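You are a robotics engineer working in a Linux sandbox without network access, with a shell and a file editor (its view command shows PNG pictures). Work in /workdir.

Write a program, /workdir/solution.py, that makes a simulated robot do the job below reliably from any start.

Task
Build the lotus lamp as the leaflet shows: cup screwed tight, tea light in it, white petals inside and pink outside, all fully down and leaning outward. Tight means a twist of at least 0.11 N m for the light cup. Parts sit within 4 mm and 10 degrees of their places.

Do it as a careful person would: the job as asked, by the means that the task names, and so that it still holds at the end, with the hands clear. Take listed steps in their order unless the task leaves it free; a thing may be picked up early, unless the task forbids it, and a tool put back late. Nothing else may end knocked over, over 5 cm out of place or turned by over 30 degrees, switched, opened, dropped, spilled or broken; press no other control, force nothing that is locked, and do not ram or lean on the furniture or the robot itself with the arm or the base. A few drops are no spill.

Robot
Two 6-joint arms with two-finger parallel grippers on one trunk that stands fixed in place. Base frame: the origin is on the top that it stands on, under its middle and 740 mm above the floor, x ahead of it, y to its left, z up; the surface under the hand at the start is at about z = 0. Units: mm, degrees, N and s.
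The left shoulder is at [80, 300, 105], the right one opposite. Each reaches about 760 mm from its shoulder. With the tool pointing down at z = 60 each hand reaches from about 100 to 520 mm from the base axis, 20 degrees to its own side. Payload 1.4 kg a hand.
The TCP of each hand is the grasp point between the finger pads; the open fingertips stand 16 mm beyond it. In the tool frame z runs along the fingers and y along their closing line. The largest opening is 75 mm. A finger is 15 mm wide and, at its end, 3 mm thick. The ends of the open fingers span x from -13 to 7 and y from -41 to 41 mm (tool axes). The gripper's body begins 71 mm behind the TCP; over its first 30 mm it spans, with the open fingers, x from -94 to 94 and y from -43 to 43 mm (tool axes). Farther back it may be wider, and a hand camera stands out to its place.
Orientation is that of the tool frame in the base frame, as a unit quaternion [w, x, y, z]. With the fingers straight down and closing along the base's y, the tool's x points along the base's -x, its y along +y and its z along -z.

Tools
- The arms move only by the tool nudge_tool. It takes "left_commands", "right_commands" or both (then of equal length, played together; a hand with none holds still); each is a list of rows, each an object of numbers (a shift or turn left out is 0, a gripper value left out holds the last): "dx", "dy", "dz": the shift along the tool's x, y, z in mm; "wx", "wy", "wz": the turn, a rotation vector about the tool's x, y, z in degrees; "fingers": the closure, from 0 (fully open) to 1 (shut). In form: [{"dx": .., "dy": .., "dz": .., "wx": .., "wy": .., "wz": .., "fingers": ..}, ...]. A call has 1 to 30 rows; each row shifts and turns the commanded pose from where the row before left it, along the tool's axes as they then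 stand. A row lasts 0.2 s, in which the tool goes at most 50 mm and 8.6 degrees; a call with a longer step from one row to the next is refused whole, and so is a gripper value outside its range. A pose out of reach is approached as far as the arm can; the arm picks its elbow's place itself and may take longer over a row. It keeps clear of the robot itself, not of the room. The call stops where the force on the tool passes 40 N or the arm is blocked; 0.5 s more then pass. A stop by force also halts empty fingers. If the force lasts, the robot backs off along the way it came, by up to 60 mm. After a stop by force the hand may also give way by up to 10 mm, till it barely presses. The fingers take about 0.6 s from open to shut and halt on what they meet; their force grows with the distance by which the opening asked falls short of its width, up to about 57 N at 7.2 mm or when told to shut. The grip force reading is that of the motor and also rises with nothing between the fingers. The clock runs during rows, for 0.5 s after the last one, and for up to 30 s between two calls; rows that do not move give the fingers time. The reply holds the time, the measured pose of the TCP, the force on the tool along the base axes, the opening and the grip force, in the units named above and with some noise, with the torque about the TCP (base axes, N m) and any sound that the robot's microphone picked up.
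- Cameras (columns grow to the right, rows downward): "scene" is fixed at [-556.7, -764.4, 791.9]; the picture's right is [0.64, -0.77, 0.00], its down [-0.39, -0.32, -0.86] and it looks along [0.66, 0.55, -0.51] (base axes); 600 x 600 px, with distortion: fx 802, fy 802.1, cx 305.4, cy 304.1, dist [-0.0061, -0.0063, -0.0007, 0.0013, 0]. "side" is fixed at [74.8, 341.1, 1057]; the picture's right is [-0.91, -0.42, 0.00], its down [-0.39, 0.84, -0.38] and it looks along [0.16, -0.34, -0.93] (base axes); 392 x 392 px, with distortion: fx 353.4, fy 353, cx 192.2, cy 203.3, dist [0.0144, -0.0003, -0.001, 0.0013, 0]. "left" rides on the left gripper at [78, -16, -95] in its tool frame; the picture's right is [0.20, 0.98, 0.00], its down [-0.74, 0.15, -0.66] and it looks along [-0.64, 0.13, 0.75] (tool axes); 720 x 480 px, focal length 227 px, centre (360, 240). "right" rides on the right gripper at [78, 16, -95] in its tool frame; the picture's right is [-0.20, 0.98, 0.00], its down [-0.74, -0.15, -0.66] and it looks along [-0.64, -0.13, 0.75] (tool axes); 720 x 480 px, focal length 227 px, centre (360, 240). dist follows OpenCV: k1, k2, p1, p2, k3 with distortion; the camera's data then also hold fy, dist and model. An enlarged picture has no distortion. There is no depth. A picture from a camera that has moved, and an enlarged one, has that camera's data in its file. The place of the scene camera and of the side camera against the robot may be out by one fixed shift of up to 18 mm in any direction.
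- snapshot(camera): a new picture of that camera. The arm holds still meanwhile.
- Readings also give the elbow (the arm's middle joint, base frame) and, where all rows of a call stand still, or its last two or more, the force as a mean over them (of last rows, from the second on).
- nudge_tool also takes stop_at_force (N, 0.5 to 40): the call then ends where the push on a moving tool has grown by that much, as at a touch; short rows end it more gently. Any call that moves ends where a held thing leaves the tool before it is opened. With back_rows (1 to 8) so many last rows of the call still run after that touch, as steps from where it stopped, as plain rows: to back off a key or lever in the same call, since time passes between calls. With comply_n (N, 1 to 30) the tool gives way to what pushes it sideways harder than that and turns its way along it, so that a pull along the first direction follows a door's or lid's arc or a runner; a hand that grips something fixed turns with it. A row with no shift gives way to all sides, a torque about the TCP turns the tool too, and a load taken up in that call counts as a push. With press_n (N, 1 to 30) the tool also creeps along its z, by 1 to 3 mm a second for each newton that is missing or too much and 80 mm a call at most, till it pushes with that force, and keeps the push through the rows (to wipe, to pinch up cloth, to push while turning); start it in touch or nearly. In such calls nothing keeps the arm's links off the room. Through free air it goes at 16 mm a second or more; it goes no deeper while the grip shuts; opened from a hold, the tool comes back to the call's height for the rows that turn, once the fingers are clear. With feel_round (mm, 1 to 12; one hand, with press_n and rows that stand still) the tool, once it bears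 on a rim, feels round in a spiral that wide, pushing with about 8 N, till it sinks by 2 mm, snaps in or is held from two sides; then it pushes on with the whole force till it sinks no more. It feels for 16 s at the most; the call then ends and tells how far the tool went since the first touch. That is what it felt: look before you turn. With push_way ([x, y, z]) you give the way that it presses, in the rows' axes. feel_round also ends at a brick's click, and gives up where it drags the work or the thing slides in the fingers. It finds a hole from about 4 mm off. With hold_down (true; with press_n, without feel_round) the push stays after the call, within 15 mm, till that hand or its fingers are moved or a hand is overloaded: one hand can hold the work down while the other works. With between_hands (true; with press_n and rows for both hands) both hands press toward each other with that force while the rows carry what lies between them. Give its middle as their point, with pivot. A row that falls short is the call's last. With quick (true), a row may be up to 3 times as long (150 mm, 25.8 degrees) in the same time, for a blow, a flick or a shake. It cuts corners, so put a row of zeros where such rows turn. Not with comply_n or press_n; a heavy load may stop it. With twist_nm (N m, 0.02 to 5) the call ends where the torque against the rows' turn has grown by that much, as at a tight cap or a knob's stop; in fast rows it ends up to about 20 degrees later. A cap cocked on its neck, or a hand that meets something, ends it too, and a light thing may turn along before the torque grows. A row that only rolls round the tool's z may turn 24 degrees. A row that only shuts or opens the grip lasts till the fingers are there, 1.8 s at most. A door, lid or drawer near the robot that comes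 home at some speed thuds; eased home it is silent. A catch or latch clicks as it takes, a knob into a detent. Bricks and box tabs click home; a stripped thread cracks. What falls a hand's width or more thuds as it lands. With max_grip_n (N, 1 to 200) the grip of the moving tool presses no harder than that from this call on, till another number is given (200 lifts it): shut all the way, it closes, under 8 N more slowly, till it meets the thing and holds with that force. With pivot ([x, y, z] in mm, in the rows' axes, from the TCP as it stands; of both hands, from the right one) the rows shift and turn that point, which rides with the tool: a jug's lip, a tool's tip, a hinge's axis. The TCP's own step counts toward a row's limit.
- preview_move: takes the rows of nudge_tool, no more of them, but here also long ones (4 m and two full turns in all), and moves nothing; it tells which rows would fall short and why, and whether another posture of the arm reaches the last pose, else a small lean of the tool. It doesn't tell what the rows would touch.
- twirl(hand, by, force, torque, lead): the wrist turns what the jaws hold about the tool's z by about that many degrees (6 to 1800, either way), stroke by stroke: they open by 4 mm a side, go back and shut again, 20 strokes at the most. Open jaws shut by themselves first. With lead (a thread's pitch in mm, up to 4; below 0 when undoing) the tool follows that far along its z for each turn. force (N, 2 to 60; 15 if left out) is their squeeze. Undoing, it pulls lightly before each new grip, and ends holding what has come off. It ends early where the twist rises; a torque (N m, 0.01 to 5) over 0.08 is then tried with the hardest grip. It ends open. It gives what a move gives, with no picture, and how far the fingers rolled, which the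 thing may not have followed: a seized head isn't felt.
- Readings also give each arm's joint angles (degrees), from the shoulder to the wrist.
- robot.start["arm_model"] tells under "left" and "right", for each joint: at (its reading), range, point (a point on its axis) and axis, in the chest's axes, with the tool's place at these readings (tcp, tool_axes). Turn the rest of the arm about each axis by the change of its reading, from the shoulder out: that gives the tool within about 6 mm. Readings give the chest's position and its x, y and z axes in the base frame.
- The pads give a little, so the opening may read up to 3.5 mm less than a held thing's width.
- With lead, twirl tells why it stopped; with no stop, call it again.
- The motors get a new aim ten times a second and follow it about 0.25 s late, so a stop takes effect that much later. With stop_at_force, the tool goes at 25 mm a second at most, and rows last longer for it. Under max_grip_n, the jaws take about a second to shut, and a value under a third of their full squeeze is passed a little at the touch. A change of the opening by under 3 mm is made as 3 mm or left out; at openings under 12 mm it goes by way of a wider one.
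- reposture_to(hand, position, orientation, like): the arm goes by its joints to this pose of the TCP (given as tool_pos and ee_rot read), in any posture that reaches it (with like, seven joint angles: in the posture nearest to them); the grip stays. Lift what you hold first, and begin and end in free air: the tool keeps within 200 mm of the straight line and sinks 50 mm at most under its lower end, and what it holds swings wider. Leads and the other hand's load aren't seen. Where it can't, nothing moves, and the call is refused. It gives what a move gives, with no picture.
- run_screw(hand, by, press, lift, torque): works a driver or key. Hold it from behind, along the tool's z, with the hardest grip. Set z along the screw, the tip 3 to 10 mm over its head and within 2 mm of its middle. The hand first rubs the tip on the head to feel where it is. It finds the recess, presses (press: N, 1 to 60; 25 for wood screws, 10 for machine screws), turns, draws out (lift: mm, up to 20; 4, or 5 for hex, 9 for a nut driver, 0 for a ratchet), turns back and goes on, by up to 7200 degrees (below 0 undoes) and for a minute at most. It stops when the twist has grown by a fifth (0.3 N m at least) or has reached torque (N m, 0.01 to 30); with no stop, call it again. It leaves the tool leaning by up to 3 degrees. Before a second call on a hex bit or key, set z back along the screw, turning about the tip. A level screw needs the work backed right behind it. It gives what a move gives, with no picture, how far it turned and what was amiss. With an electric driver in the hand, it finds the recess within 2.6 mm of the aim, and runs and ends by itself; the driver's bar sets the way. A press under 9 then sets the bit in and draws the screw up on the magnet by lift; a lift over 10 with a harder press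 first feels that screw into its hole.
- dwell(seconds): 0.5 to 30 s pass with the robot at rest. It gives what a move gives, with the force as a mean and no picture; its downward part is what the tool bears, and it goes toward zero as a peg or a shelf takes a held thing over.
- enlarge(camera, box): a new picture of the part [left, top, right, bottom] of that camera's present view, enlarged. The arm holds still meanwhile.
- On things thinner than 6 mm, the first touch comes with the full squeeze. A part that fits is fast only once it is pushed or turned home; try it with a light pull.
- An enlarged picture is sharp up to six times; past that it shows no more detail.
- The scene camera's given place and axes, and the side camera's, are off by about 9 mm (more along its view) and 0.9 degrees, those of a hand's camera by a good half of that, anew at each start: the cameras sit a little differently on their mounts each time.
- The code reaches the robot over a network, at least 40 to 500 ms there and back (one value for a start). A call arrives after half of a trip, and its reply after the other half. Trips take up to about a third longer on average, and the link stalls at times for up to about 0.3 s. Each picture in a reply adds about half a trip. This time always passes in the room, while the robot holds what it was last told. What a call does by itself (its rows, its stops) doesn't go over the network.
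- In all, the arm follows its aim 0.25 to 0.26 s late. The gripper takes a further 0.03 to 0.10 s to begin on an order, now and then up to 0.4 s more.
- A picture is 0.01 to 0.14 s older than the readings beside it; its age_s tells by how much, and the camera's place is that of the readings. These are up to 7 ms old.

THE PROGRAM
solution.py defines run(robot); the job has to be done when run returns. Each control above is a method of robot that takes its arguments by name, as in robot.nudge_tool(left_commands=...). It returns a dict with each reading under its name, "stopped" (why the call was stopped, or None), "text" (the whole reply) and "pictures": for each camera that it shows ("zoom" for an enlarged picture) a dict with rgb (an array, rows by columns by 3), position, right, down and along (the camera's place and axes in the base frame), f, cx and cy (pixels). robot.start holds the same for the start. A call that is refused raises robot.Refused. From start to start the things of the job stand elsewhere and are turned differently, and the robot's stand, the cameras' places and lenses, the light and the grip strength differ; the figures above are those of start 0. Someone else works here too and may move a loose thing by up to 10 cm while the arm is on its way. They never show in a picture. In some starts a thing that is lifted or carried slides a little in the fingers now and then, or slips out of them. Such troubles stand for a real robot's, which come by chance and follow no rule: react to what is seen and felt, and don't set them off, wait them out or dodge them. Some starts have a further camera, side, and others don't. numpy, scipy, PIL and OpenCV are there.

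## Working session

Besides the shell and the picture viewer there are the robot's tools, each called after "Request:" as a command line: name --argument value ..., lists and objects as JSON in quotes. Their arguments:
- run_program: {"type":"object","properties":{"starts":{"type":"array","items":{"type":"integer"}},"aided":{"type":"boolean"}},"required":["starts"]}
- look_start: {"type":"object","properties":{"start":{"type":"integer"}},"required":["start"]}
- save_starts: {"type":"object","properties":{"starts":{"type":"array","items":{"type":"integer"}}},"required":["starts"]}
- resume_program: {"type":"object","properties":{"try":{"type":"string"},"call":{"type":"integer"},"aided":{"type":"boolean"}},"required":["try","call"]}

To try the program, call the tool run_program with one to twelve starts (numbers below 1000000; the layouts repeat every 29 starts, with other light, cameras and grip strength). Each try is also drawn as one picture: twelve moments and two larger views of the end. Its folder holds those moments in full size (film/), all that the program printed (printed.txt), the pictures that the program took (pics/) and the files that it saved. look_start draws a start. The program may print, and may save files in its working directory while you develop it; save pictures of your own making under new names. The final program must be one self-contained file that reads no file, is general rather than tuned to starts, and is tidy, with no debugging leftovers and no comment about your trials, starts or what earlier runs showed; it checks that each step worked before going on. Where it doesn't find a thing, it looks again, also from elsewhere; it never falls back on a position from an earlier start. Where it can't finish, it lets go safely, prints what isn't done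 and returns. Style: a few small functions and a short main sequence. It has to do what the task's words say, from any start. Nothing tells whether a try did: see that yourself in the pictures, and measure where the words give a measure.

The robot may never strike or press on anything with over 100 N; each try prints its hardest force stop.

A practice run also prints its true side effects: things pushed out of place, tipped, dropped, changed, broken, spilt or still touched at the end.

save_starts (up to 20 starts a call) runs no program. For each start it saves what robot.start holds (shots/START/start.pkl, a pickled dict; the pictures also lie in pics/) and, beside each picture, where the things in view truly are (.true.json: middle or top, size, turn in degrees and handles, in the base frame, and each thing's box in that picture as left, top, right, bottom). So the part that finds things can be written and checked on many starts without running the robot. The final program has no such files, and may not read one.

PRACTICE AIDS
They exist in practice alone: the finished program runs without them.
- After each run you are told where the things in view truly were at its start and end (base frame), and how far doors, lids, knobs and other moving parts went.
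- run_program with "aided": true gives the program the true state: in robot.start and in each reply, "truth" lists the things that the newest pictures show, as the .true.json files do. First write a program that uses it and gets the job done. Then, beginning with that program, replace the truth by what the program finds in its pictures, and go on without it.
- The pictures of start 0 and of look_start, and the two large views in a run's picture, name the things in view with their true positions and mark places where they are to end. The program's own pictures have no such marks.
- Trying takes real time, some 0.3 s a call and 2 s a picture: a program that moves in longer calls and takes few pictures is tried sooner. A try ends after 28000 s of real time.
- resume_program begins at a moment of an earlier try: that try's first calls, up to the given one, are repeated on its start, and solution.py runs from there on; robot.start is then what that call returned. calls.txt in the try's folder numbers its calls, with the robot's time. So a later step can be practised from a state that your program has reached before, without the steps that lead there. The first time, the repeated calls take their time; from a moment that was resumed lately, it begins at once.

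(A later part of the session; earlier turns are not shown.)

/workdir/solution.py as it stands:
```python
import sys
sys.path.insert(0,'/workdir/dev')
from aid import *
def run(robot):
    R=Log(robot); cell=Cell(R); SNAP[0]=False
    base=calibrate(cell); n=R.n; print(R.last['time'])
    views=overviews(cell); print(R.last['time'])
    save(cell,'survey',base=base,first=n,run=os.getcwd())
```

Request:
run_program --starts '[0,1,2,3,4,5,6,7,8,9,10,11]' --aided true

```text
start 0: the program crashed; ended at 73 s after 38 calls; force stops 0; side effects: none; picture: runs/038_start0/film.png
truly, at the start (base frame, mm): lotus base middle [387.0, 7.0, 32.0], turned 94.0 degrees; lotus petal middle [273.0, 288.0, 24.0], turned -112.0 degrees; lotus petal middle [301.0, 412.0, 4.0], turned 36.0 degrees; lotus petal middle [165.0, -50.0, 4.0], turned -142.0 degrees; lotus petal middle [499.0, 151.0, 4.0], turned 177.0 degrees; lotus petal middle [349.0, 134.0, 23.0], turned -2.0 degrees; lotus petal middle [531.0, -272.0, 4.0], turned -66.0 degrees; lotus petal middle [104.0, -152.0, 11.0], turned 57.0 degrees; lotus petal middle [401.0, -358.0, 11.0], turned -80.0 degrees; lotus petal middle [206.0, -285.0, 4.0], turned 92.0 degrees; lotus petal middle [206.0, -148.0, 11.0], turned -162.0 degrees; battery tea light middle [248.0, 9.0, 23.0], turned -107.0 degrees; light cup middle [195.0, 187.0, 14.0], turned -120.0 degrees; petal rack middle [347.0, 225.0, 14.0], turned -90.0 degrees; petal rack middle [347.0, -225.0, 14.0], turned -90.0 degrees; tail feather middle [407.0, -457.0, 10.0], turned -2.0 degrees
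truly, at the end (base frame, mm): lotus base middle [387.0, 7.0, 32.0], turned 94.0 degrees; lotus petal middle [273.0, 288.0, 24.0], turned -112.0 degrees; lotus petal middle [301.0, 412.0, 4.0], turned 36.0 degrees; lotus petal middle [165.0, -50.0, 4.0], turned -142.0 degrees; lotus petal middle [499.0, 151.0, 4.0], turned 177.0 degrees; lotus petal middle [349.0, 134.0, 23.0], turned -2.0 degrees; lotus petal middle [531.0, -272.0, 4.0], turned -66.0 degrees; lotus petal middle [104.0, -152.0, 11.0], turned 57.0 degrees; lotus petal middle [401.0, -358.0, 11.0], turned -80.0 degrees; lotus petal middle [206.0, -285.0, 4.0], turned 92.0 degrees; lotus petal middle [206.0, -148.0, 11.0], turned -162.0 degrees; battery tea light middle [248.0, 9.0, 23.0], turned -107.0 degrees; light cup middle [195.0, 187.0, 14.0], turned -120.0 degrees; leaflet middle [646.0, 0.0, 133.0], turned -90.0 degrees; petal rack middle [347.0, 225.0, 14.0], turned -90.0 degrees; petal rack middle [347.0, -225.0, 14.0], turned -90.0 degrees
Traceback (most recent call last):
  File "solution.py", line 6, in run
    base=calibrate(cell); n=R.n; print(R.last['time'])
                                       ~~~~~~^^^^^^^^
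KeyError: 'time'

start 1: the program crashed; ended at 74 s after 38 calls; force stops 0; side effects: none; picture: runs/038_start1/film.png
truly, at the start (base frame, mm): lotus base middle [408.0, 181.0, 32.0], turned -87.0 degrees; lotus petal middle [149.0, 207.0, 4.0], turned 42.0 degrees; lotus petal middle [332.0, 644.0, 4.0], turned -17.0 degrees; lotus petal middle [139.0, 443.0, 4.0], turned 124.0 degrees; lotus petal middle [502.0, 342.0, 4.0], turned -128.0 degrees; lotus petal middle [164.0, 323.0, 4.0], turned -31.0 degrees; lotus petal middle [485.0, -154.0, 4.0], turned 169.0 degrees; lotus petal middle [150.0, 37.0, 11.0], turned 71.0 degrees; lotus petal middle [195.0, -51.0, 11.0], turned -92.0 degrees; lotus petal middle [497.0, -25.0, 11.0], turned 157.0 degrees; lotus petal middle [156.0, -134.0, 11.0], turned -94.0 degrees; battery tea light middle [249.0, 147.0, 23.0], turned -146.0 degrees; light cup middle [252.0, 250.0, 14.0], turned -90.0 degrees; tail feather middle [407.0, -257.0, 10.0], turned -2.0 degrees; tail feather middle [335.0, -257.0, 10.0], turned 1.0 degrees; tail feather middle [482.0, -257.0, 10.0], turned 2.0 degrees
truly, at the end (base frame, mm): lotus base middle [408.0, 181.0, 32.0], turned -87.0 degrees; lotus petal middle [149.0, 207.0, 4.0], turned 42.0 degrees; lotus petal middle [332.0, 644.0, 4.0], turned -17.0 degrees; lotus petal middle [139.0, 443.0, 4.0], turned 124.0 degrees; lotus petal middle [502.0, 342.0, 4.0], turned -128.0 degrees; lotus petal middle [164.0, 323.0, 4.0], turned -31.0 degrees; lotus petal middle [485.0, -154.0, 4.0], turned 169.0 degrees; lotus petal middle [150.0, 37.0, 11.0], turned 71.0 degrees; lotus petal middle [195.0, -51.0, 11.0], turned -92.0 degrees; lotus petal middle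 [497.0, -25.0, 11.0], turned 157.0 degrees; lotus petal middle [156.0, -134.0, 11.0], turned -94.0 degrees; battery tea light middle [249.0, 147.0, 23.0], turned -146.0 degrees; light cup middle [252.0, 250.0, 14.0], turned -90.0 degrees; leaflet middle [646.0, 200.0, 133.0], turned -90.0 degrees; petal rack middle [347.0, -25.0, 14.0], turned -90.0 degrees; petal rack middle [366.0, 401.0, 14.0], turned -87.0 degrees
Traceback (most recent call last):
  File "solution.py", line 6, in run
    base=calibrate(cell); n=R.n; print(R.last['time'])
                                       ~~~~~~^^^^^^^^
KeyError: 'time'

start 2: the program crashed; ended at 82 s after 40 calls; force stops 0; side effects: none; picture: runs/038_start2/film.png
truly, at the start (base frame, mm): lotus base middle [429.0, 104.0, 32.0], turned -88.0 degrees; lotus petal middle [303.0, 463.0, 17.0], turned -170.0 degrees; lotus petal middle [161.0, 311.0, 4.0], turned 38.0 degrees; lotus petal middle [441.0, 268.0, 22.0], turned 108.0 degrees; lotus petal middle [561.0, 413.0, 4.0], turned -175.0 degrees; lotus petal middle [164.0, 179.0, 4.0], turned 128.0 degrees; lotus petal middle [183.0, 92.0, 11.0], turned -84.0 degrees; lotus petal middle [495.0, -92.0, 4.0], turned -90.0 degrees; lotus petal middle [229.0, -107.0, 20.0], turned -93.0 degrees; lotus petal middle [223.0, -213.0, 11.0], turned 31.0 degrees; lotus petal middle [181.0, -52.0, 11.0], turned 24.0 degrees; battery tea light middle [276.0, 52.0, 23.0], turned -148.0 degrees; light cup middle [280.0, 183.0, 14.0], turned -96.0 degrees; petal rack middle [347.0, 325.0, 14.0], turned -90.0 degrees; tail feather middle [407.0, -357.0, 10.0], turned -2.0 degrees; tail feather middle [335.0, -357.0, 10.0], turned 1.0 degrees
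truly, at the end (base frame, mm): lotus base middle [429.0, 104.0, 32.0], turned -88.0 degrees; lotus petal middle [303.0, 463.0, 17.0], turned -170.0 degrees; lotus petal middle [161.0, 311.0, 4.0], turned 38.0 degrees; lotus petal middle [441.0, 268.0, 22.0], turned 108.0 degrees; lotus petal middle [561.0, 413.0, 4.0], turned -175.0 degrees; lotus petal middle [164.0, 179.0, 4.0], turned 128.0 degrees; lotus petal middle [183.0, 92.0, 11.0], turned -84.0 degrees; lotus petal middle [495.0, -92.0, 4.0], turned -90.0 degrees; lotus petal middle [229.0, -107.0, 20.0], turned -93.0 degrees; lotus petal middle [223.0, -213.0, 11.0], turned 31.0 degrees; lotus petal middle [181.0, -52.0, 11.0], turned 24.0 degrees; battery tea light middle [276.0, 52.0, 23.0], turned -148.0 degrees; light cup middle [280.0, 183.0, 14.0], turned -96.0 degrees; leaflet middle [638.0, 87.0, 133.0], turned -89.0 degrees; petal rack middle [347.0, 325.0, 14.0], turned -90.0 degrees; petal rack middle [347.0, -125.0, 14.0], turned -90.0 degrees
Traceback (most recent call last):
  File "solution.py", line 6, in run
    base=calibrate(cell); n=R.n; print(R.last['time'])
                                       ~~~~~~^^^^^^^^
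KeyError: 'time'

start 3: the program crashed; ended at 81 s after 38 calls; force stops 0; side effects: none; picture: runs/038_start3/film.png
truly, at the start (base frame, mm): lotus base middle [394.0, -111.0, 32.0], turned -86.0 degrees; lotus petal middle [559.0, 189.0, 4.0], turned -11.0 degrees; lotus petal middle [397.0, 286.0, 4.0], turned -70.0 degrees; lotus petal middle [135.0, 116.0, 4.0], turned -163.0 degrees; lotus petal middle [428.0, 167.0, 48.0], turned -90.0 degrees; lotus petal middle [497.0, 61.0, 4.0], turned -158.0 degrees; lotus petal middle [155.0, -426.0, 11.0], turned -2.0 degrees; lotus petal middle [157.0, -199.0, 11.0], turned -97.0 degrees; lotus petal middle [370.0, -448.0, 18.0], turned -51.0 degrees; lotus petal middle [212.0, -344.0, 4.0], turned 154.0 degrees; lotus petal middle [520.0, -409.0, 11.0], turned 86.0 degrees; battery tea light middle [243.0, -35.0, 23.0], turned 162.0 degrees; light cup middle [185.0, 49.0, 14.0], turned -24.0 degrees; petal rack middle [347.0, -325.0, 14.0], turned -90.0 degrees; petal rack middle [347.0, 125.0, 14.0], turned -90.0 degrees; tail feather middle [407.0, -557.0, 10.0], turned -2.0 degrees
truly, at the end (base frame, mm): lotus base middle [394.0, -111.0, 32.0], turned -86.0 degrees; lotus petal middle [559.0, 189.0, 4.0], turned -11.0 degrees; lotus petal middle [397.0, 286.0, 4.0], turned -70.0 degrees; lotus petal middle [135.0, 116.0, 4.0], turned -163.0 degrees; lotus petal middle [428.0, 167.0, 48.0], turned -90.0 degrees; lotus petal middle [497.0, 61.0, 4.0], turned -158.0 degrees; lotus petal middle [155.0, -426.0, 11.0], turned -2.0 degrees; lotus petal middle [157.0, -199.0, 11.0], turned -97.0 degrees; lotus petal middle [370.0, -448.0, 18.0], turned -51.0 degrees; lotus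 petal middle [212.0, -344.0, 4.0], turned 154.0 degrees; lotus petal middle [520.0, -409.0, 11.0], turned 86.0 degrees; battery tea light middle [243.0, -35.0, 23.0], turned 162.0 degrees; light cup middle [185.0, 49.0, 14.0], turned -24.0 degrees; leaflet middle [649.0, -116.0, 133.0], turned -90.0 degrees; long minute hand middle [179.0, 588.0, 5.0], turned -84.0 degrees; petal rack middle [347.0, -325.0, 14.0], turned -90.0 degrees
Traceback (most recent call last):
  File "solution.py", line 6, in run
    base=calibrate(cell); n=R.n; print(R.last['time'])
                                       ~~~~~~^^^^^^^^
KeyError: 'time'

start 4: the program crashed; ended at 83 s after 39 calls; force stops 0; side effects: none; picture: runs/038_start4/film.png
truly, at the start (base frame, mm): lotus base middle [424.0, -90.0, 32.0], turned -86.0 degrees; lotus petal middle [140.0, 20.0, 4.0], turned -14.0 degrees; lotus petal middle [97.0, -109.0, 4.0], turned 95.0 degrees; lotus petal middle [329.0, 283.0, 4.0], turned -155.0 degrees; lotus petal middle [528.0, 225.0, 4.0], turned -95.0 degrees; lotus petal middle [428.0, 83.0, 48.0], turned -90.0 degrees; lotus petal middle [188.0, -379.0, 11.0], turned 165.0 degrees; lotus petal middle [494.0, -278.0, 11.0], turned -43.0 degrees; lotus petal middle [305.0, -469.0, 11.0], turned 159.0 degrees; lotus petal middle [268.0, -172.0, 11.0], turned -46.0 degrees; lotus petal middle [430.0, -274.0, 27.0], turned 95.0 degrees; battery tea light middle [271.0, -78.0, 23.0], turned 26.0 degrees; light cup middle [137.0, -244.0, 14.0], turned -86.0 degrees; petal rack middle [347.0, -325.0, 14.0], turned -90.0 degrees; petal rack middle [347.0, 125.0, 14.0], turned -90.0 degrees; tail feather middle [407.0, -557.0, 10.0], turned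 -2.0 degrees
truly, at the end (base frame, mm): lotus base middle [424.0, -90.0, 32.0], turned -86.0 degrees; lotus petal middle [140.0, 20.0, 4.0], turned -14.0 degrees; lotus petal middle [97.0, -109.0, 4.0], turned 95.0 degrees; lotus petal middle [329.0, 283.0, 4.0], turned -155.0 degrees; lotus petal middle [528.0, 225.0, 4.0], turned -95.0 degrees; lotus petal middle [428.0, 83.0, 48.0], turned -90.0 degrees; lotus petal middle [188.0, -379.0, 11.0], turned 165.0 degrees; lotus petal middle [494.0, -278.0, 11.0], turned -43.0 degrees; lotus petal middle [305.0, -469.0, 11.0], turned 159.0 degrees; lotus petal middle [268.0, -172.0, 11.0], turned -46.0 degrees; lotus petal middle [430.0, -274.0, 27.0], turned 95.0 degrees; battery tea light middle [271.0, -78.0, 23.0], turned 26.0 degrees; light cup middle [137.0, -244.0, 14.0], turned -86.0 degrees; petal rack middle [347.0, -325.0, 14.0], turned -90.0 degrees; leaflet middle [646.0, -100.0, 133.0], turned -90.0 degrees; long minute hand middle [179.0, 588.0, 5.0], turned -84.0 degrees
Traceback (most recent call last):
  File "solution.py", line 6, in run
    base=calibrate(cell); n=R.n; print(R.last['time'])
                                       ~~~~~~^^^^^^^^
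KeyError: 'time'

start 5: the program crashed; ended at 78 s after 40 calls; force stops 0; side effects: none; picture: runs/038_start5/film.png
truly, at the start (base frame, mm): lotus base middle [438.0, 223.0, 32.0], turned -180.0 degrees; lotus petal middle [120.0, 504.0, 4.0], turned -12.0 degrees; lotus petal middle [353.0, 622.0, 4.0], turned 48.0 degrees; lotus petal middle [260.0, 247.0, 4.0], turned -70.0 degrees; lotus petal middle [173.0, 365.0, 4.0], turned -42.0 degrees; lotus petal middle [500.0, 344.0, 4.0], turned -159.0 degrees; lotus petal middle [188.0, 73.0, 11.0], turned 37.0 degrees; lotus petal middle [509.0, -81.0, 11.0], turned 32.0 degrees; lotus petal middle [500.0, 69.0, 11.0], turned 45.0 degrees; lotus petal middle [367.0, 100.0, 11.0], turned 108.0 degrees; lotus petal middle [371.0, -209.0, 4.0], turned 180.0 degrees; battery tea light middle [194.0, -69.0, 23.0], turned -118.0 degrees; light cup middle [164.0, 197.0, 14.0], turned 24.0 degrees; tail feather middle [408.0, -258.0, 10.0], turned -4.0 degrees; tail feather middle [334.0, -258.0, 10.0], turned 2.0 degrees; tail feather middle [482.0, -257.0, 10.0], turned 2.0 degrees
truly, at the end (base frame, mm): lotus base middle [438.0, 223.0, 32.0], turned -180.0 degrees; lotus petal middle [353.0, 622.0, 4.0], turned 48.0 degrees; lotus petal middle [260.0, 247.0, 4.0], turned -70.0 degrees; lotus petal middle [173.0, 365.0, 4.0], turned -42.0 degrees; lotus petal middle [500.0, 344.0, 4.0], turned -159.0 degrees; lotus petal middle [188.0, 73.0, 11.0], turned 37.0 degrees; lotus petal middle [509.0, -81.0, 11.0], turned 32.0 degrees; lotus petal middle [500.0, 69.0, 11.0], turned 45.0 degrees; lotus petal middle [367.0, 100.0, 11.0], turned 108.0 degrees; lotus petal middle [371.0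, -209.0, 4.0], turned 180.0 degrees; battery tea light middle [194.0, -69.0, 23.0], turned -118.0 degrees; light cup middle [164.0, 197.0, 14.0], turned 24.0 degrees; petal rack middle [347.0, 425.0, 14.0], turned -90.0 degrees; leaflet middle [646.0, 200.0, 133.0], turned -90.0 degrees; petal rack middle [347.0, -25.0, 14.0], turned -90.0 degrees
Traceback (most recent call last):
  File "solution.py", line 6, in run
    base=calibrate(cell); n=R.n; print(R.last['time'])
                                       ~~~~~~^^^^^^^^
KeyError: 'time'

start 6: the program crashed; ended at 75 s after 38 calls; force stops 0; side effects: none; picture: runs/038_start6/film.png
truly, at the start (base frame, mm): lotus base middle [377.0, -5.0, 32.0], turned -2.0 degrees; lotus petal middle [308.0, 301.0, 48.0], turned -90.0 degrees; lotus petal middle [176.0, 261.0, 4.0], turned 147.0 degrees; lotus petal middle [308.0, 149.0, 48.0], turned -90.0 degrees; lotus petal middle [498.0, 168.0, 4.0], turned -59.0 degrees; lotus petal middle [436.0, 439.0, 4.0], turned 12.0 degrees; lotus petal middle [102.0, -153.0, 11.0], turned -177.0 degrees; lotus petal middle [109.0, -39.0, 11.0], turned -93.0 degrees; lotus petal middle [480.0, -163.0, 11.0], turned 163.0 degrees; lotus petal middle [503.0, -250.0, 11.0], turned -155.0 degrees; lotus petal middle [476.0, -342.0, 11.0], turned -154.0 degrees; battery tea light middle [193.0, -138.0, 23.0], turned 28.0 degrees; light cup middle [200.0, 42.0, 14.0], turned 81.0 degrees; petal rack middle [347.0, 225.0, 14.0], turned -90.0 degrees; petal rack middle [347.0, -225.0, 14.0], turned -90.0 degrees; tail feather middle [407.0, -457.0, 10.0], turned -2.0 degrees
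truly, at the end (base frame, mm): lotus base middle [377.0, -5.0, 32.0], turned -2.0 degrees; lotus petal middle [308.0, 301.0, 48.0], turned -90.0 degrees; lotus petal middle [176.0, 261.0, 4.0], turned 147.0 degrees; lotus petal middle [308.0, 149.0, 48.0], turned -90.0 degrees; lotus petal middle [498.0, 168.0, 4.0], turned -59.0 degrees; lotus petal middle [436.0, 439.0, 4.0], turned 12.0 degrees; lotus petal middle [102.0, -153.0, 11.0], turned -177.0 degrees; lotus petal middle [109.0, -39.0, 11.0], turned -93.0 degrees; lotus petal middle [480.0, -163.0, 11.0], turned 163.0 degrees; lotus petal middle [503.0, -250.0, 11.0], turned -155.0 degrees; lotus petal middle [476.0, -342.0, 11.0], turned -154.0 degrees; battery tea light middle [193.0, -138.0, 23.0], turned 28.0 degrees; light cup middle [200.0, 42.0, 14.0], turned 81.0 degrees; petal rack middle [347.0, -225.0, 14.0], turned -90.0 degrees; leaflet middle [646.0, 0.0, 133.0], turned -90.0 degrees; petal rack middle [347.0, 225.0, 14.0], turned -90.0 degrees
Traceback (most recent call last):
  File "solution.py", line 6, in run
    base=calibrate(cell); n=R.n; print(R.last['time'])
                                       ~~~~~~^^^^^^^^
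KeyError: 'time'

start 7: the program crashed; ended at 76 s after 38 calls; force stops 0; side effects: none; picture: runs/038_start7/film.png
truly, at the start (base frame, mm): lotus base middle [410.0, 35.0, 32.0], turned 85.0 degrees; lotus petal middle [380.0, 466.0, 4.0], turned 103.0 degrees; lotus petal middle [184.0, 304.0, 4.0], turned -131.0 degrees; lotus petal middle [247.0, 182.0, 22.0], turned -91.0 degrees; lotus petal middle [402.0, 374.0, 24.0], turned 173.0 degrees; lotus petal middle [490.0, 181.0, 4.0], turned -103.0 degrees; lotus petal middle [297.0, -327.0, 11.0], turned 165.0 degrees; lotus petal middle [162.0, -204.0, 11.0], turned -62.0 degrees; lotus petal middle [188.0, -261.0, 11.0], turned -149.0 degrees; lotus petal middle [234.0, 92.0, 11.0], turned 37.0 degrees; lotus petal middle [479.0, -135.0, 11.0], turned -163.0 degrees; battery tea light middle [146.0, 33.0, 23.0], turned -90.0 degrees; light cup middle [233.0, -11.0, 14.0], turned 6.0 degrees; petal rack middle [347.0, 275.0, 14.0], turned -90.0 degrees; tail feather middle [407.0, -407.0, 10.0], turned -2.0 degrees; tail feather middle [335.0, -407.0, 10.0], turned 1.0 degrees
truly, at the end (base frame, mm): lotus base middle [410.0, 35.0, 32.0], turned 85.0 degrees; lotus petal middle [380.0, 466.0, 4.0], turned 103.0 degrees; lotus petal middle [184.0, 304.0, 4.0], turned -131.0 degrees; lotus petal middle [247.0, 182.0, 22.0], turned -91.0 degrees; lotus petal middle [402.0, 374.0, 24.0], turned 173.0 degrees; lotus petal middle [490.0, 181.0, 4.0], turned -103.0 degrees; lotus petal middle [297.0, -327.0, 11.0], turned 165.0 degrees; lotus petal middle [162.0, -204.0, 11.0], turned -62.0 degrees; lotus petal middle [188.0, -261.0, 11.0], turned -149.0 degrees; lotus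 petal middle [234.0, 92.0, 11.0], turned 37.0 degrees; lotus petal middle [479.0, -135.0, 11.0], turned -163.0 degrees; battery tea light middle [146.0, 33.0, 23.0], turned -90.0 degrees; light cup middle [233.0, -11.0, 14.0], turned 6.0 degrees; leaflet middle [637.0, 23.0, 133.0], turned -93.0 degrees; petal rack middle [347.0, -175.0, 14.0], turned -90.0 degrees; petal rack middle [347.0, 275.0, 14.0], turned -90.0 degrees
Traceback (most recent call last):
  File "solution.py", line 6, in run
    base=calibrate(cell); n=R.n; print(R.last['time'])
                                       ~~~~~~^^^^^^^^
KeyError: 'time'

start 8: the program crashed; ended at 78 s after 39 calls; force stops 0; side effects: none; picture: runs/038_start8/film.png
truly, at the start (base frame, mm): lotus base middle [378.0, 285.0, 32.0], turned -89.0 degrees; lotus petal middle [189.0, 578.0, 4.0], turned 144.0 degrees; lotus petal middle [429.0, 704.0, 4.0], turned 63.0 degrees; lotus petal middle [135.0, 468.0, 4.0], turned -124.0 degrees; lotus petal middle [551.0, 627.0, 4.0], turned 30.0 degrees; lotus petal middle [428.0, 442.0, 23.0], turned 3.0 degrees; lotus petal middle [363.0, -52.0, 11.0], turned -95.0 degrees; lotus petal middle [175.0, -55.0, 11.0], turned 1.0 degrees; lotus petal middle [535.0, -2.0, 11.0], turned -134.0 degrees; lotus petal middle [162.0, 25.0, 13.0], turned 14.0 degrees; lotus petal middle [145.0, 221.0, 11.0], turned 2.0 degrees; battery tea light middle [495.0, 151.0, 23.0], turned 86.0 degrees; light cup middle [182.0, 389.0, 14.0], turned 26.0 degrees; empty peacock plaque middle [364.0, -420.0, 20.0], turned -90.0 degrees; plaque jig middle [364.0, -420.0, 9.0], turned -90.0 degrees; tail feather middle [407.0, -157.0, 10.0], turned -2.0 degrees
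truly, at the end (base frame, mm): lotus base middle [378.0, 285.0, 32.0], turned -89.0 degrees; lotus petal middle [189.0, 578.0, 4.0], turned 144.0 degrees; lotus petal middle [429.0, 704.0, 4.0], turned 63.0 degrees; lotus petal middle [135.0, 468.0, 4.0], turned -124.0 degrees; lotus petal middle [551.0, 627.0, 4.0], turned 30.0 degrees; lotus petal middle [428.0, 442.0, 23.0], turned 3.0 degrees; lotus petal middle [363.0, -52.0, 11.0], turned -95.0 degrees; lotus petal middle [175.0, -55.0, 11.0], turned 1.0 degrees; lotus petal middle [535.0, -2.0, 11.0], turned -134.0 degrees; lotus petal middle [162.0, 25.0, 13.0], turned 14.0 degrees; lotus petal middle [145.0, 221.0, 11.0], turned 2.0 degrees; battery tea light middle [495.0, 151.0, 23.0], turned 86.0 degrees; light cup middle [182.0, 389.0, 14.0], turned 26.0 degrees; petal rack middle [347.0, 525.0, 14.0], turned -90.0 degrees; petal rack middle [347.0, 75.0, 14.0], turned -90.0 degrees; leaflet middle [646.0, 300.0, 133.0], turned -90.0 degrees
Traceback (most recent call last):
  File "solution.py", line 6, in run
    base=calibrate(cell); n=R.n; print(R.last['time'])
                                       ~~~~~~^^^^^^^^
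KeyError: 'time'

start 9: the program crashed; ended at 28 s after 10 calls; force stops 0; side effects: none; picture: runs/038_start9/film.png
truly, at the start (base frame, mm): lotus base middle [402.0, 88.0, 32.0], turned -84.0 degrees; lotus petal middle [303.0, 447.0, 19.0], turned 167.0 degrees; lotus petal middle [185.0, 481.0, 4.0], turned 66.0 degrees; lotus petal middle [250.0, 199.0, 5.0], turned 45.0 degrees; lotus petal middle [181.0, 335.0, 4.0], turned 110.0 degrees; lotus petal middle [565.0, 439.0, 4.0], turned -51.0 degrees; lotus petal middle [196.0, 107.0, 11.0], turned 88.0 degrees; lotus petal middle [177.0, -54.0, 15.0], turned 11.0 degrees; lotus petal middle [232.0, -183.0, 11.0], turned -2.0 degrees; lotus petal middle [336.0, -265.0, 11.0], turned -80.0 degrees; lotus petal middle [162.0, -123.0, 11.0], turned -14.0 degrees; battery tea light middle [159.0, 244.0, 23.0], turned -110.0 degrees; light cup middle [484.0, 309.0, 14.0], turned 149.0 degrees; petal rack middle [347.0, 325.0, 14.0], turned -90.0 degrees; tail feather middle [407.0, -357.0, 10.0], turned -2.0 degrees; tail feather middle [335.0, -357.0, 10.0], turned 1.0 degrees
truly, at the end (base frame, mm): lotus base middle [402.0, 88.0, 32.0], turned -84.0 degrees; lotus petal middle [303.0, 447.0, 19.0], turned 167.0 degrees; lotus petal middle [185.0, 481.0, 4.0], turned 66.0 degrees; lotus petal middle [250.0, 199.0, 5.0], turned 45.0 degrees; lotus petal middle [181.0, 335.0, 4.0], turned 110.0 degrees; lotus petal middle [565.0, 439.0, 4.0], turned -51.0 degrees; lotus petal middle [196.0, 107.0, 11.0], turned 88.0 degrees; lotus petal middle [177.0, -54.0, 15.0], turned 11.0 degrees; lotus petal middle [232.0, -183.0, 11.0], turned -2.0 degrees; lotus petal middle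 [336.0, -265.0, 11.0], turned -80.0 degrees; lotus petal middle [162.0, -123.0, 11.0], turned -14.0 degrees; battery tea light middle [159.0, 244.0, 23.0], turned -110.0 degrees; light cup middle [484.0, 309.0, 14.0], turned 149.0 degrees; leaflet middle [652.0, 109.0, 133.0], turned -90.0 degrees; petal rack middle [347.0, -125.0, 14.0], turned -90.0 degrees; petal rack middle [347.0, 325.0, 14.0], turned -90.0 degrees
Traceback (most recent call last):
  File "solution.py", line 6, in run
    base=calibrate(cell); n=R.n; print(R.last['time'])
  File "/workdir/src/g_setup.py", line 48, in calibrate
    cell.travel(arm, q)
    ~~~~~~~~~~~^^^^^^^^
  File "/workdir/src/f_cell.py", line 165, in travel
    raise Trouble('the %s arm was held up: %s' % (arm.name, stopped))
load.Trouble: the right arm was held up: None

start 10: the program crashed; ended at 77 s after 39 calls; force stops 0; side effects: none; picture: runs/038_start10/film.png
truly, at the start (base frame, mm): lotus base middle [340.0, 26.0, 32.0], turned 0.0 degrees; lotus petal middle [258.0, 351.0, 48.0], turned -90.0 degrees; lotus petal middle [158.0, 382.0, 4.0], turned -25.0 degrees; lotus petal middle [374.0, 411.0, 4.0], turned -81.0 degrees; lotus petal middle [501.0, 414.0, 4.0], turned -41.0 degrees; lotus petal middle [378.0, 233.0, 48.0], turned -90.0 degrees; lotus petal middle [112.0, -22.0, 11.0], turned 169.0 degrees; lotus petal middle [452.0, -125.0, 11.0], turned 59.0 degrees; lotus petal middle [294.0, -264.0, 27.0], turned 13.0 degrees; lotus petal middle [139.0, 160.0, 11.0], turned 119.0 degrees; lotus petal middle [137.0, -142.0, 11.0], turned 93.0 degrees; battery tea light middle [104.0, 43.0, 23.0], turned 82.0 degrees; light cup middle [207.0, 74.0, 14.0], turned -102.0 degrees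; petal rack middle [297.0, 275.0, 14.0], turned -90.0 degrees; tail feather middle [432.0, -407.0, 10.0], turned 2.0 degrees; tail feather middle [357.0, -407.0, 10.0], turned -2.0 degrees
truly, at the end (base frame, mm): lotus base middle [340.0, 26.0, 32.0], turned 0.0 degrees; lotus petal middle [258.0, 351.0, 48.0], turned -90.0 degrees; lotus petal middle [158.0, 382.0, 4.0], turned -25.0 degrees; lotus petal middle [374.0, 411.0, 4.0], turned -81.0 degrees; lotus petal middle [501.0, 414.0, 4.0], turned -41.0 degrees; lotus petal middle [378.0, 233.0, 48.0], turned -90.0 degrees; lotus petal middle [112.0, -22.0, 11.0], turned 169.0 degrees; lotus petal middle [452.0, -125.0, 11.0], turned 59.0 degrees; lotus petal middle [294.0, -264.0, 27.0], turned 13.0 degrees; lotus petal middle [139.0, 160.0, 11.0], turned 119.0 degrees; lotus petal middle [137.0, -142.0, 11.0], turned 93.0 degrees; battery tea light middle [104.0, 43.0, 23.0], turned 82.0 degrees; light cup middle [207.0, 74.0, 14.0], turned -102.0 degrees; leaflet middle [601.0, 46.0, 133.0], turned -90.0 degrees; petal rack middle [297.0, -175.0, 14.0], turned -90.0 degrees; petal rack middle [297.0, 275.0, 14.0], turned -90.0 degrees
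Traceback (most recent call last):
  File "solution.py", line 6, in run
    base=calibrate(cell); n=R.n; print(R.last['time'])
                                       ~~~~~~^^^^^^^^
KeyError: 'time'

start 11: the program crashed; ended at 83 s after 38 calls; force stops 0; side effects: none; picture: runs/038_start11/film.png
truly, at the start (base frame, mm): lotus base middle [398.0, 67.0, 32.0], turned -88.0 degrees; lotus petal middle [336.0, 468.0, 4.0], turned 103.0 degrees; lotus petal middle [186.0, 184.0, 4.0], turned 77.0 degrees; lotus petal middle [568.0, 350.0, 4.0], turned -108.0 degrees; lotus petal middle [428.0, 317.0, 48.0], turned -90.0 degrees; lotus petal middle [193.0, 315.0, 4.0], turned -7.0 degrees; lotus petal middle [142.0, 44.0, 11.0], turned -117.0 degrees; lotus petal middle [483.0, -200.0, 11.0], turned -43.0 degrees; lotus petal middle [177.0, -144.0, 17.0], turned 177.0 degrees; lotus petal middle [465.0, -302.0, 11.0], turned 11.0 degrees; lotus petal middle [457.0, -57.0, 4.0], turned -160.0 degrees; battery tea light middle [188.0, -90.0, 23.0], turned 13.0 degrees; light cup middle [259.0, 70.0, 14.0], turned -43.0 degrees; petal rack middle [347.0, 275.0, 14.0], turned -90.0 degrees; tail feather middle [407.0, -407.0, 10.0], turned -2.0 degrees; tail feather middle [335.0, -407.0, 10.0], turned 1.0 degrees
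truly, at the end (base frame, mm): lotus base middle [398.0, 67.0, 32.0], turned -88.0 degrees; lotus petal middle [336.0, 468.0, 4.0], turned 103.0 degrees; lotus petal middle [186.0, 184.0, 4.0], turned 77.0 degrees; lotus petal middle [568.0, 350.0, 4.0], turned -108.0 degrees; lotus petal middle [428.0, 317.0, 48.0], turned -90.0 degrees; lotus petal middle [193.0, 315.0, 4.0], turned -7.0 degrees; lotus petal middle [142.0, 44.0, 11.0], turned -117.0 degrees; lotus petal middle [483.0, -200.0, 11.0], turned -43.0 degrees; lotus petal middle [177.0, -144.0, 17.0], turned 177.0 degrees; lotus petal middle [465.0, -302.0, 11.0], turned 11.0 degrees; lotus petal middle [457.0, -57.0, 4.0], turned -160.0 degrees; battery tea light middle [188.0, -90.0, 23.0], turned 13.0 degrees; light cup middle [259.0, 70.0, 14.0], turned -43.0 degrees; leaflet middle [646.0, 50.0, 133.0], turned -90.0 degrees; petal rack middle [347.0, 275.0, 14.0], turned -90.0 degrees; petal rack middle [347.0, -175.0, 14.0], turned -90.0 degrees
Traceback (most recent call last):
  File "solution.py", line 6, in run
    base=calibrate(cell); n=R.n; print(R.last['time'])
                                       ~~~~~~^^^^^^^^
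KeyError: 'time'
```

```bash
cd /workdir; tail -8 runs/038_start9/log.txt | cut -c1-330; ls -la --time-style=full-iso runs/038_start{0,9,11}/{solution.py,film.png} | cut -c30-
```

```text
    lag [3.95 0.65 1.46] [-0.37 -0.6   0.37] q [ -21.    6.   96.   67.    6. -110.]
    fit base [8] moved [ 3.4   0.84  2.28 -4.33 -8.84 -1.79] share 0.22 n 69 shifts [0.]
    fit base [8] moved [ 0.17  0.31 -1.49 -0.22 -0.07 -1.82] share 1.00 n 309 shifts [0.]
    fit base [8] moved [-0.    0.01 -0.02 -0.03 -0.06 -1.  ] share 1.00 n 310 shifts [0.]
#9 t=23.4 nudge_tool left n=10  [242.4, 483.9, 233.0] F [1.0, 0.9, 0.9] M [0.01, -0.01, 0.02] w 74.9 0.1 
    lag [-1.64 -0.14 -0.73] [-0.32  0.09  0.11] q [ 45. -25. 105.  60.   0.   0.]
#10 t=27.6 nudge_tool right n=16  [421.6, 76.4, 170.5] F [-4.7, -4.3, -3.2] M [-0.05, -0.05, 0.05] w 74.9 0.0 
    lag [ 3.4  -1.19  5.39] [-0.04 -0.42  0.05] q [ 40.  44.  37.  69. -13.  30.]
946 1970-01-01 00:00:00.000000000 +0000 runs/038_start0/film.png
287 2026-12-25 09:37:26.438622175 +0000 runs/038_start0/solution.py
462 1970-01-01 00:00:00.000000000 +0000 runs/038_start11/film.png
287 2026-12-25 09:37:27.490253648 +0000 runs/038_start11/solution.py
083 1970-01-01 00:00:00.000000000 +0000 runs/038_start9/film.png
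287 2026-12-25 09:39:07.051682089 +0000 runs/038_start9/solution.py
```

```bash
cd /workdir && ls -la . src dev && wc -l src/*.py && cat solution.py
```

```text
.:
total 36
drwxr-xr-x  8 agent agent 4096 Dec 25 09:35 .
drwxr-xr-x 22 root  root  4096 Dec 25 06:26 ..
drwxr-xr-x  4 agent agent 4096 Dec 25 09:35 dev
-rw-r--r--  1 agent agent    0 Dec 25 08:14 log.txt
drwxr-xr-x  2 agent agent 4096 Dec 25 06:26 pics
drwxr-xr-x 56 agent agent 4096 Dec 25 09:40 runs
drwxr-xr-x 31 agent agent 4096 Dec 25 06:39 shots
-rw-r--r--  1 agent agent  287 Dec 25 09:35 solution.py
drwxr-xr-x  2 agent agent 4096 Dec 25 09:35 src
drwxr-xr-x  3 agent agent 4096 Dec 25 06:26 start0

dev:
total 19148
drwxr-xr-x 4 agent agent    4096 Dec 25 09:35 .
drwxr-xr-x 8 agent agent    4096 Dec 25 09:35 ..
drwxr-xr-x 2 agent agent    4096 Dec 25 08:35 __pycache__
-rw-r--r-- 1 agent agent    2833 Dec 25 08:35 aid.py
-rw-r--r-- 1 agent agent  680679 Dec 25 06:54 basefit.pkl
-rw-r--r-- 1 agent agent    4653 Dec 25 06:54 basefit.py
-rw-r--r-- 1 agent agent    2169 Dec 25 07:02 cal0.py
-rw-r--r-- 1 agent agent    1958 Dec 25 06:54 calfit.py
drwxr-xr-x 2 agent agent    4096 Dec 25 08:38 ck
-rw-r--r-- 1 agent agent    2054 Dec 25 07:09 col.py
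-rw-r--r-- 1 agent agent     441 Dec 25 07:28 err10.pkl
-rw-r--r-- 1 agent agent     441 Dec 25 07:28 err19.pkl
-rw-r--r-- 1 agent agent     441 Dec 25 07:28 err4.pkl
-rw-r--r-- 1 agent agent    1031 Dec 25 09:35 fake.py
-rw-r--r-- 1 agent agent     304 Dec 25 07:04 g46.npy
-rw-r--r-- 1 agent agent     304 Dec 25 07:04 g55.npy
-rw-r--r-- 1 agent agent    3438 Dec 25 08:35 hooks.py
-rw-r--r-- 1 agent agent    3114 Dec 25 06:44 kin.py
-rw-r--r-- 1 agent agent    1482 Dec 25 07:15 lab.py
-rw-r--r-- 1 agent agent    1800 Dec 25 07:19 load.py
-rw-r--r-- 1 agent agent 3231491 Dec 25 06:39 m0.png
-rw-r--r-- 1 agent agent 3101545 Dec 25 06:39 m1.png
-rw-r--r-- 1 agent agent 3210302 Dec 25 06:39 m2.png
-rw-r--r-- 1 agent agent 3211548 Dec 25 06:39 m3.png
-rw-r--r-- 1 agent agent 2847219 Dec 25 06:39 m4.png
-rw-r--r-- 1 agent agent     570 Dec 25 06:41 mk.py
-rw-r--r-- 1 agent agent     519 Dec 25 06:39 mont.py
-rw-r--r-- 1 agent agent     507 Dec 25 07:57 ov.py
-rw-r--r-- 1 agent agent    4959 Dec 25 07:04 petfit.py
-rw-r--r-- 1 agent agent  130930 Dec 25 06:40 plan.png
-rw-r--r-- 1 agent agent    1485 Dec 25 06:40 plan.py
-rw-r--r-- 1 agent agent     800 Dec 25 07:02 rectify.py
-rw-r--r-- 1 agent agent    2656 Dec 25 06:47 rob.py
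-rw-r--r-- 1 agent agent  308187 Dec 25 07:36 sag.pkl
-rw-r--r-- 1 agent agent    1013 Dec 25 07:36 sag.py
-rw-r--r-- 1 agent agent    1185 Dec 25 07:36 sag2.py
-rw-r--r-- 1 agent agent    1604 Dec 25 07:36 sag3.py
-rw-r--r-- 1 agent agent    2536 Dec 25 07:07 study.py
-rw-r--r-- 1 agent agent    1842 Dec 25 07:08 study2.py
-rw-r--r-- 1 agent agent     754 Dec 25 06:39 survey.py
-rw-r--r-- 1 agent agent   35249 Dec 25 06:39 survey.txt
-rw-r--r-- 1 agent agent     797 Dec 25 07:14 t1.py
-rw-r--r-- 1 agent agent     359 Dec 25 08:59 t10.py
-rw-r--r-- 1 agent agent    1254 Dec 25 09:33 t11.py
-rw-r--r-- 1 agent agent    1178 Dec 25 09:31 t12.py
-rw-r--r-- 1 agent agent     296 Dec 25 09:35 t13.py
-rw-r--r-- 1 agent agent    1145 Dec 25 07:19 t2.py
-rw-r--r-- 1 agent agent     475 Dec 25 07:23 t3.py
-rw-r--r-- 1 agent agent    1746 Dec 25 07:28 t4.py
-rw-r--r-- 1 agent agent     465 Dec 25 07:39 t5.py
-rw-r--r-- 1 agent agent     657 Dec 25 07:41 t6.py
-rw-r--r-- 1 agent agent    2071 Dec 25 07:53 t7.py
-rw-r--r-- 1 agent agent    1488 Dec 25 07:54 t8.py
-rw-r--r-- 1 agent agent     826 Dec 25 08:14 t9.py
-rw-r--r-- 1 agent agent 1112534 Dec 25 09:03 v.png
-rw-r--r-- 1 agent agent 1518561 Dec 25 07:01 v2.png
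-rw-r--r-- 1 agent agent    1785 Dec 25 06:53 vis.py

src:
total 88
drwxr-xr-x 2 agent agent  4096 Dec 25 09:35 .
drwxr-xr-x 8 agent agent  4096 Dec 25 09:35 ..
-rw-r--r-- 1 agent agent  3199 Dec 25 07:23 a_geometry.py
-rw-r--r-- 1 agent agent  5195 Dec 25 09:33 b_parts.py
-rw-r--r-- 1 agent agent  8354 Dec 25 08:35 c_arm.py
-rw-r--r-- 1 agent agent  8035 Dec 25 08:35 d_view.py
-rw-r--r-- 1 agent agent  4127 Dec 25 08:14 e_calibrate.py
-rw-r--r-- 1 agent agent 10925 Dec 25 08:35 f_cell.py
-rw-r--r-- 1 agent agent  3159 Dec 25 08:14 g_setup.py
-rw-r--r-- 1 agent agent  1862 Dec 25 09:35 g_survey.py
-rw-r--r-- 1 agent agent  5493 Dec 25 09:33 h_grips.py
-rw-r--r-- 1 agent agent  5855 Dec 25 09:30 i_hands.py
-rw-r--r-- 1 agent agent   877 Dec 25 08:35 j_lamp.py
  105 src/a_geometry.py
   96 src/b_parts.py
  152 src/c_arm.py
  154 src/d_view.py
   80 src/e_calibrate.py
  210 src/f_cell.py
   65 src/g_setup.py
   35 src/g_survey.py
  105 src/h_grips.py
  128 src/i_hands.py
   22 src/j_lamp.py
 1152 total
import sys
sys.path.insert(0,'/workdir/dev')
from aid import *
def run(robot):
    R=Log(robot); cell=Cell(R); SNAP[0]=False
    base=calibrate(cell); n=R.n; print(R.last['time'])
    views=overviews(cell); print(R.last['time'])
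    save(cell,'survey',base=base,first=n,run=os.getcwd())
```

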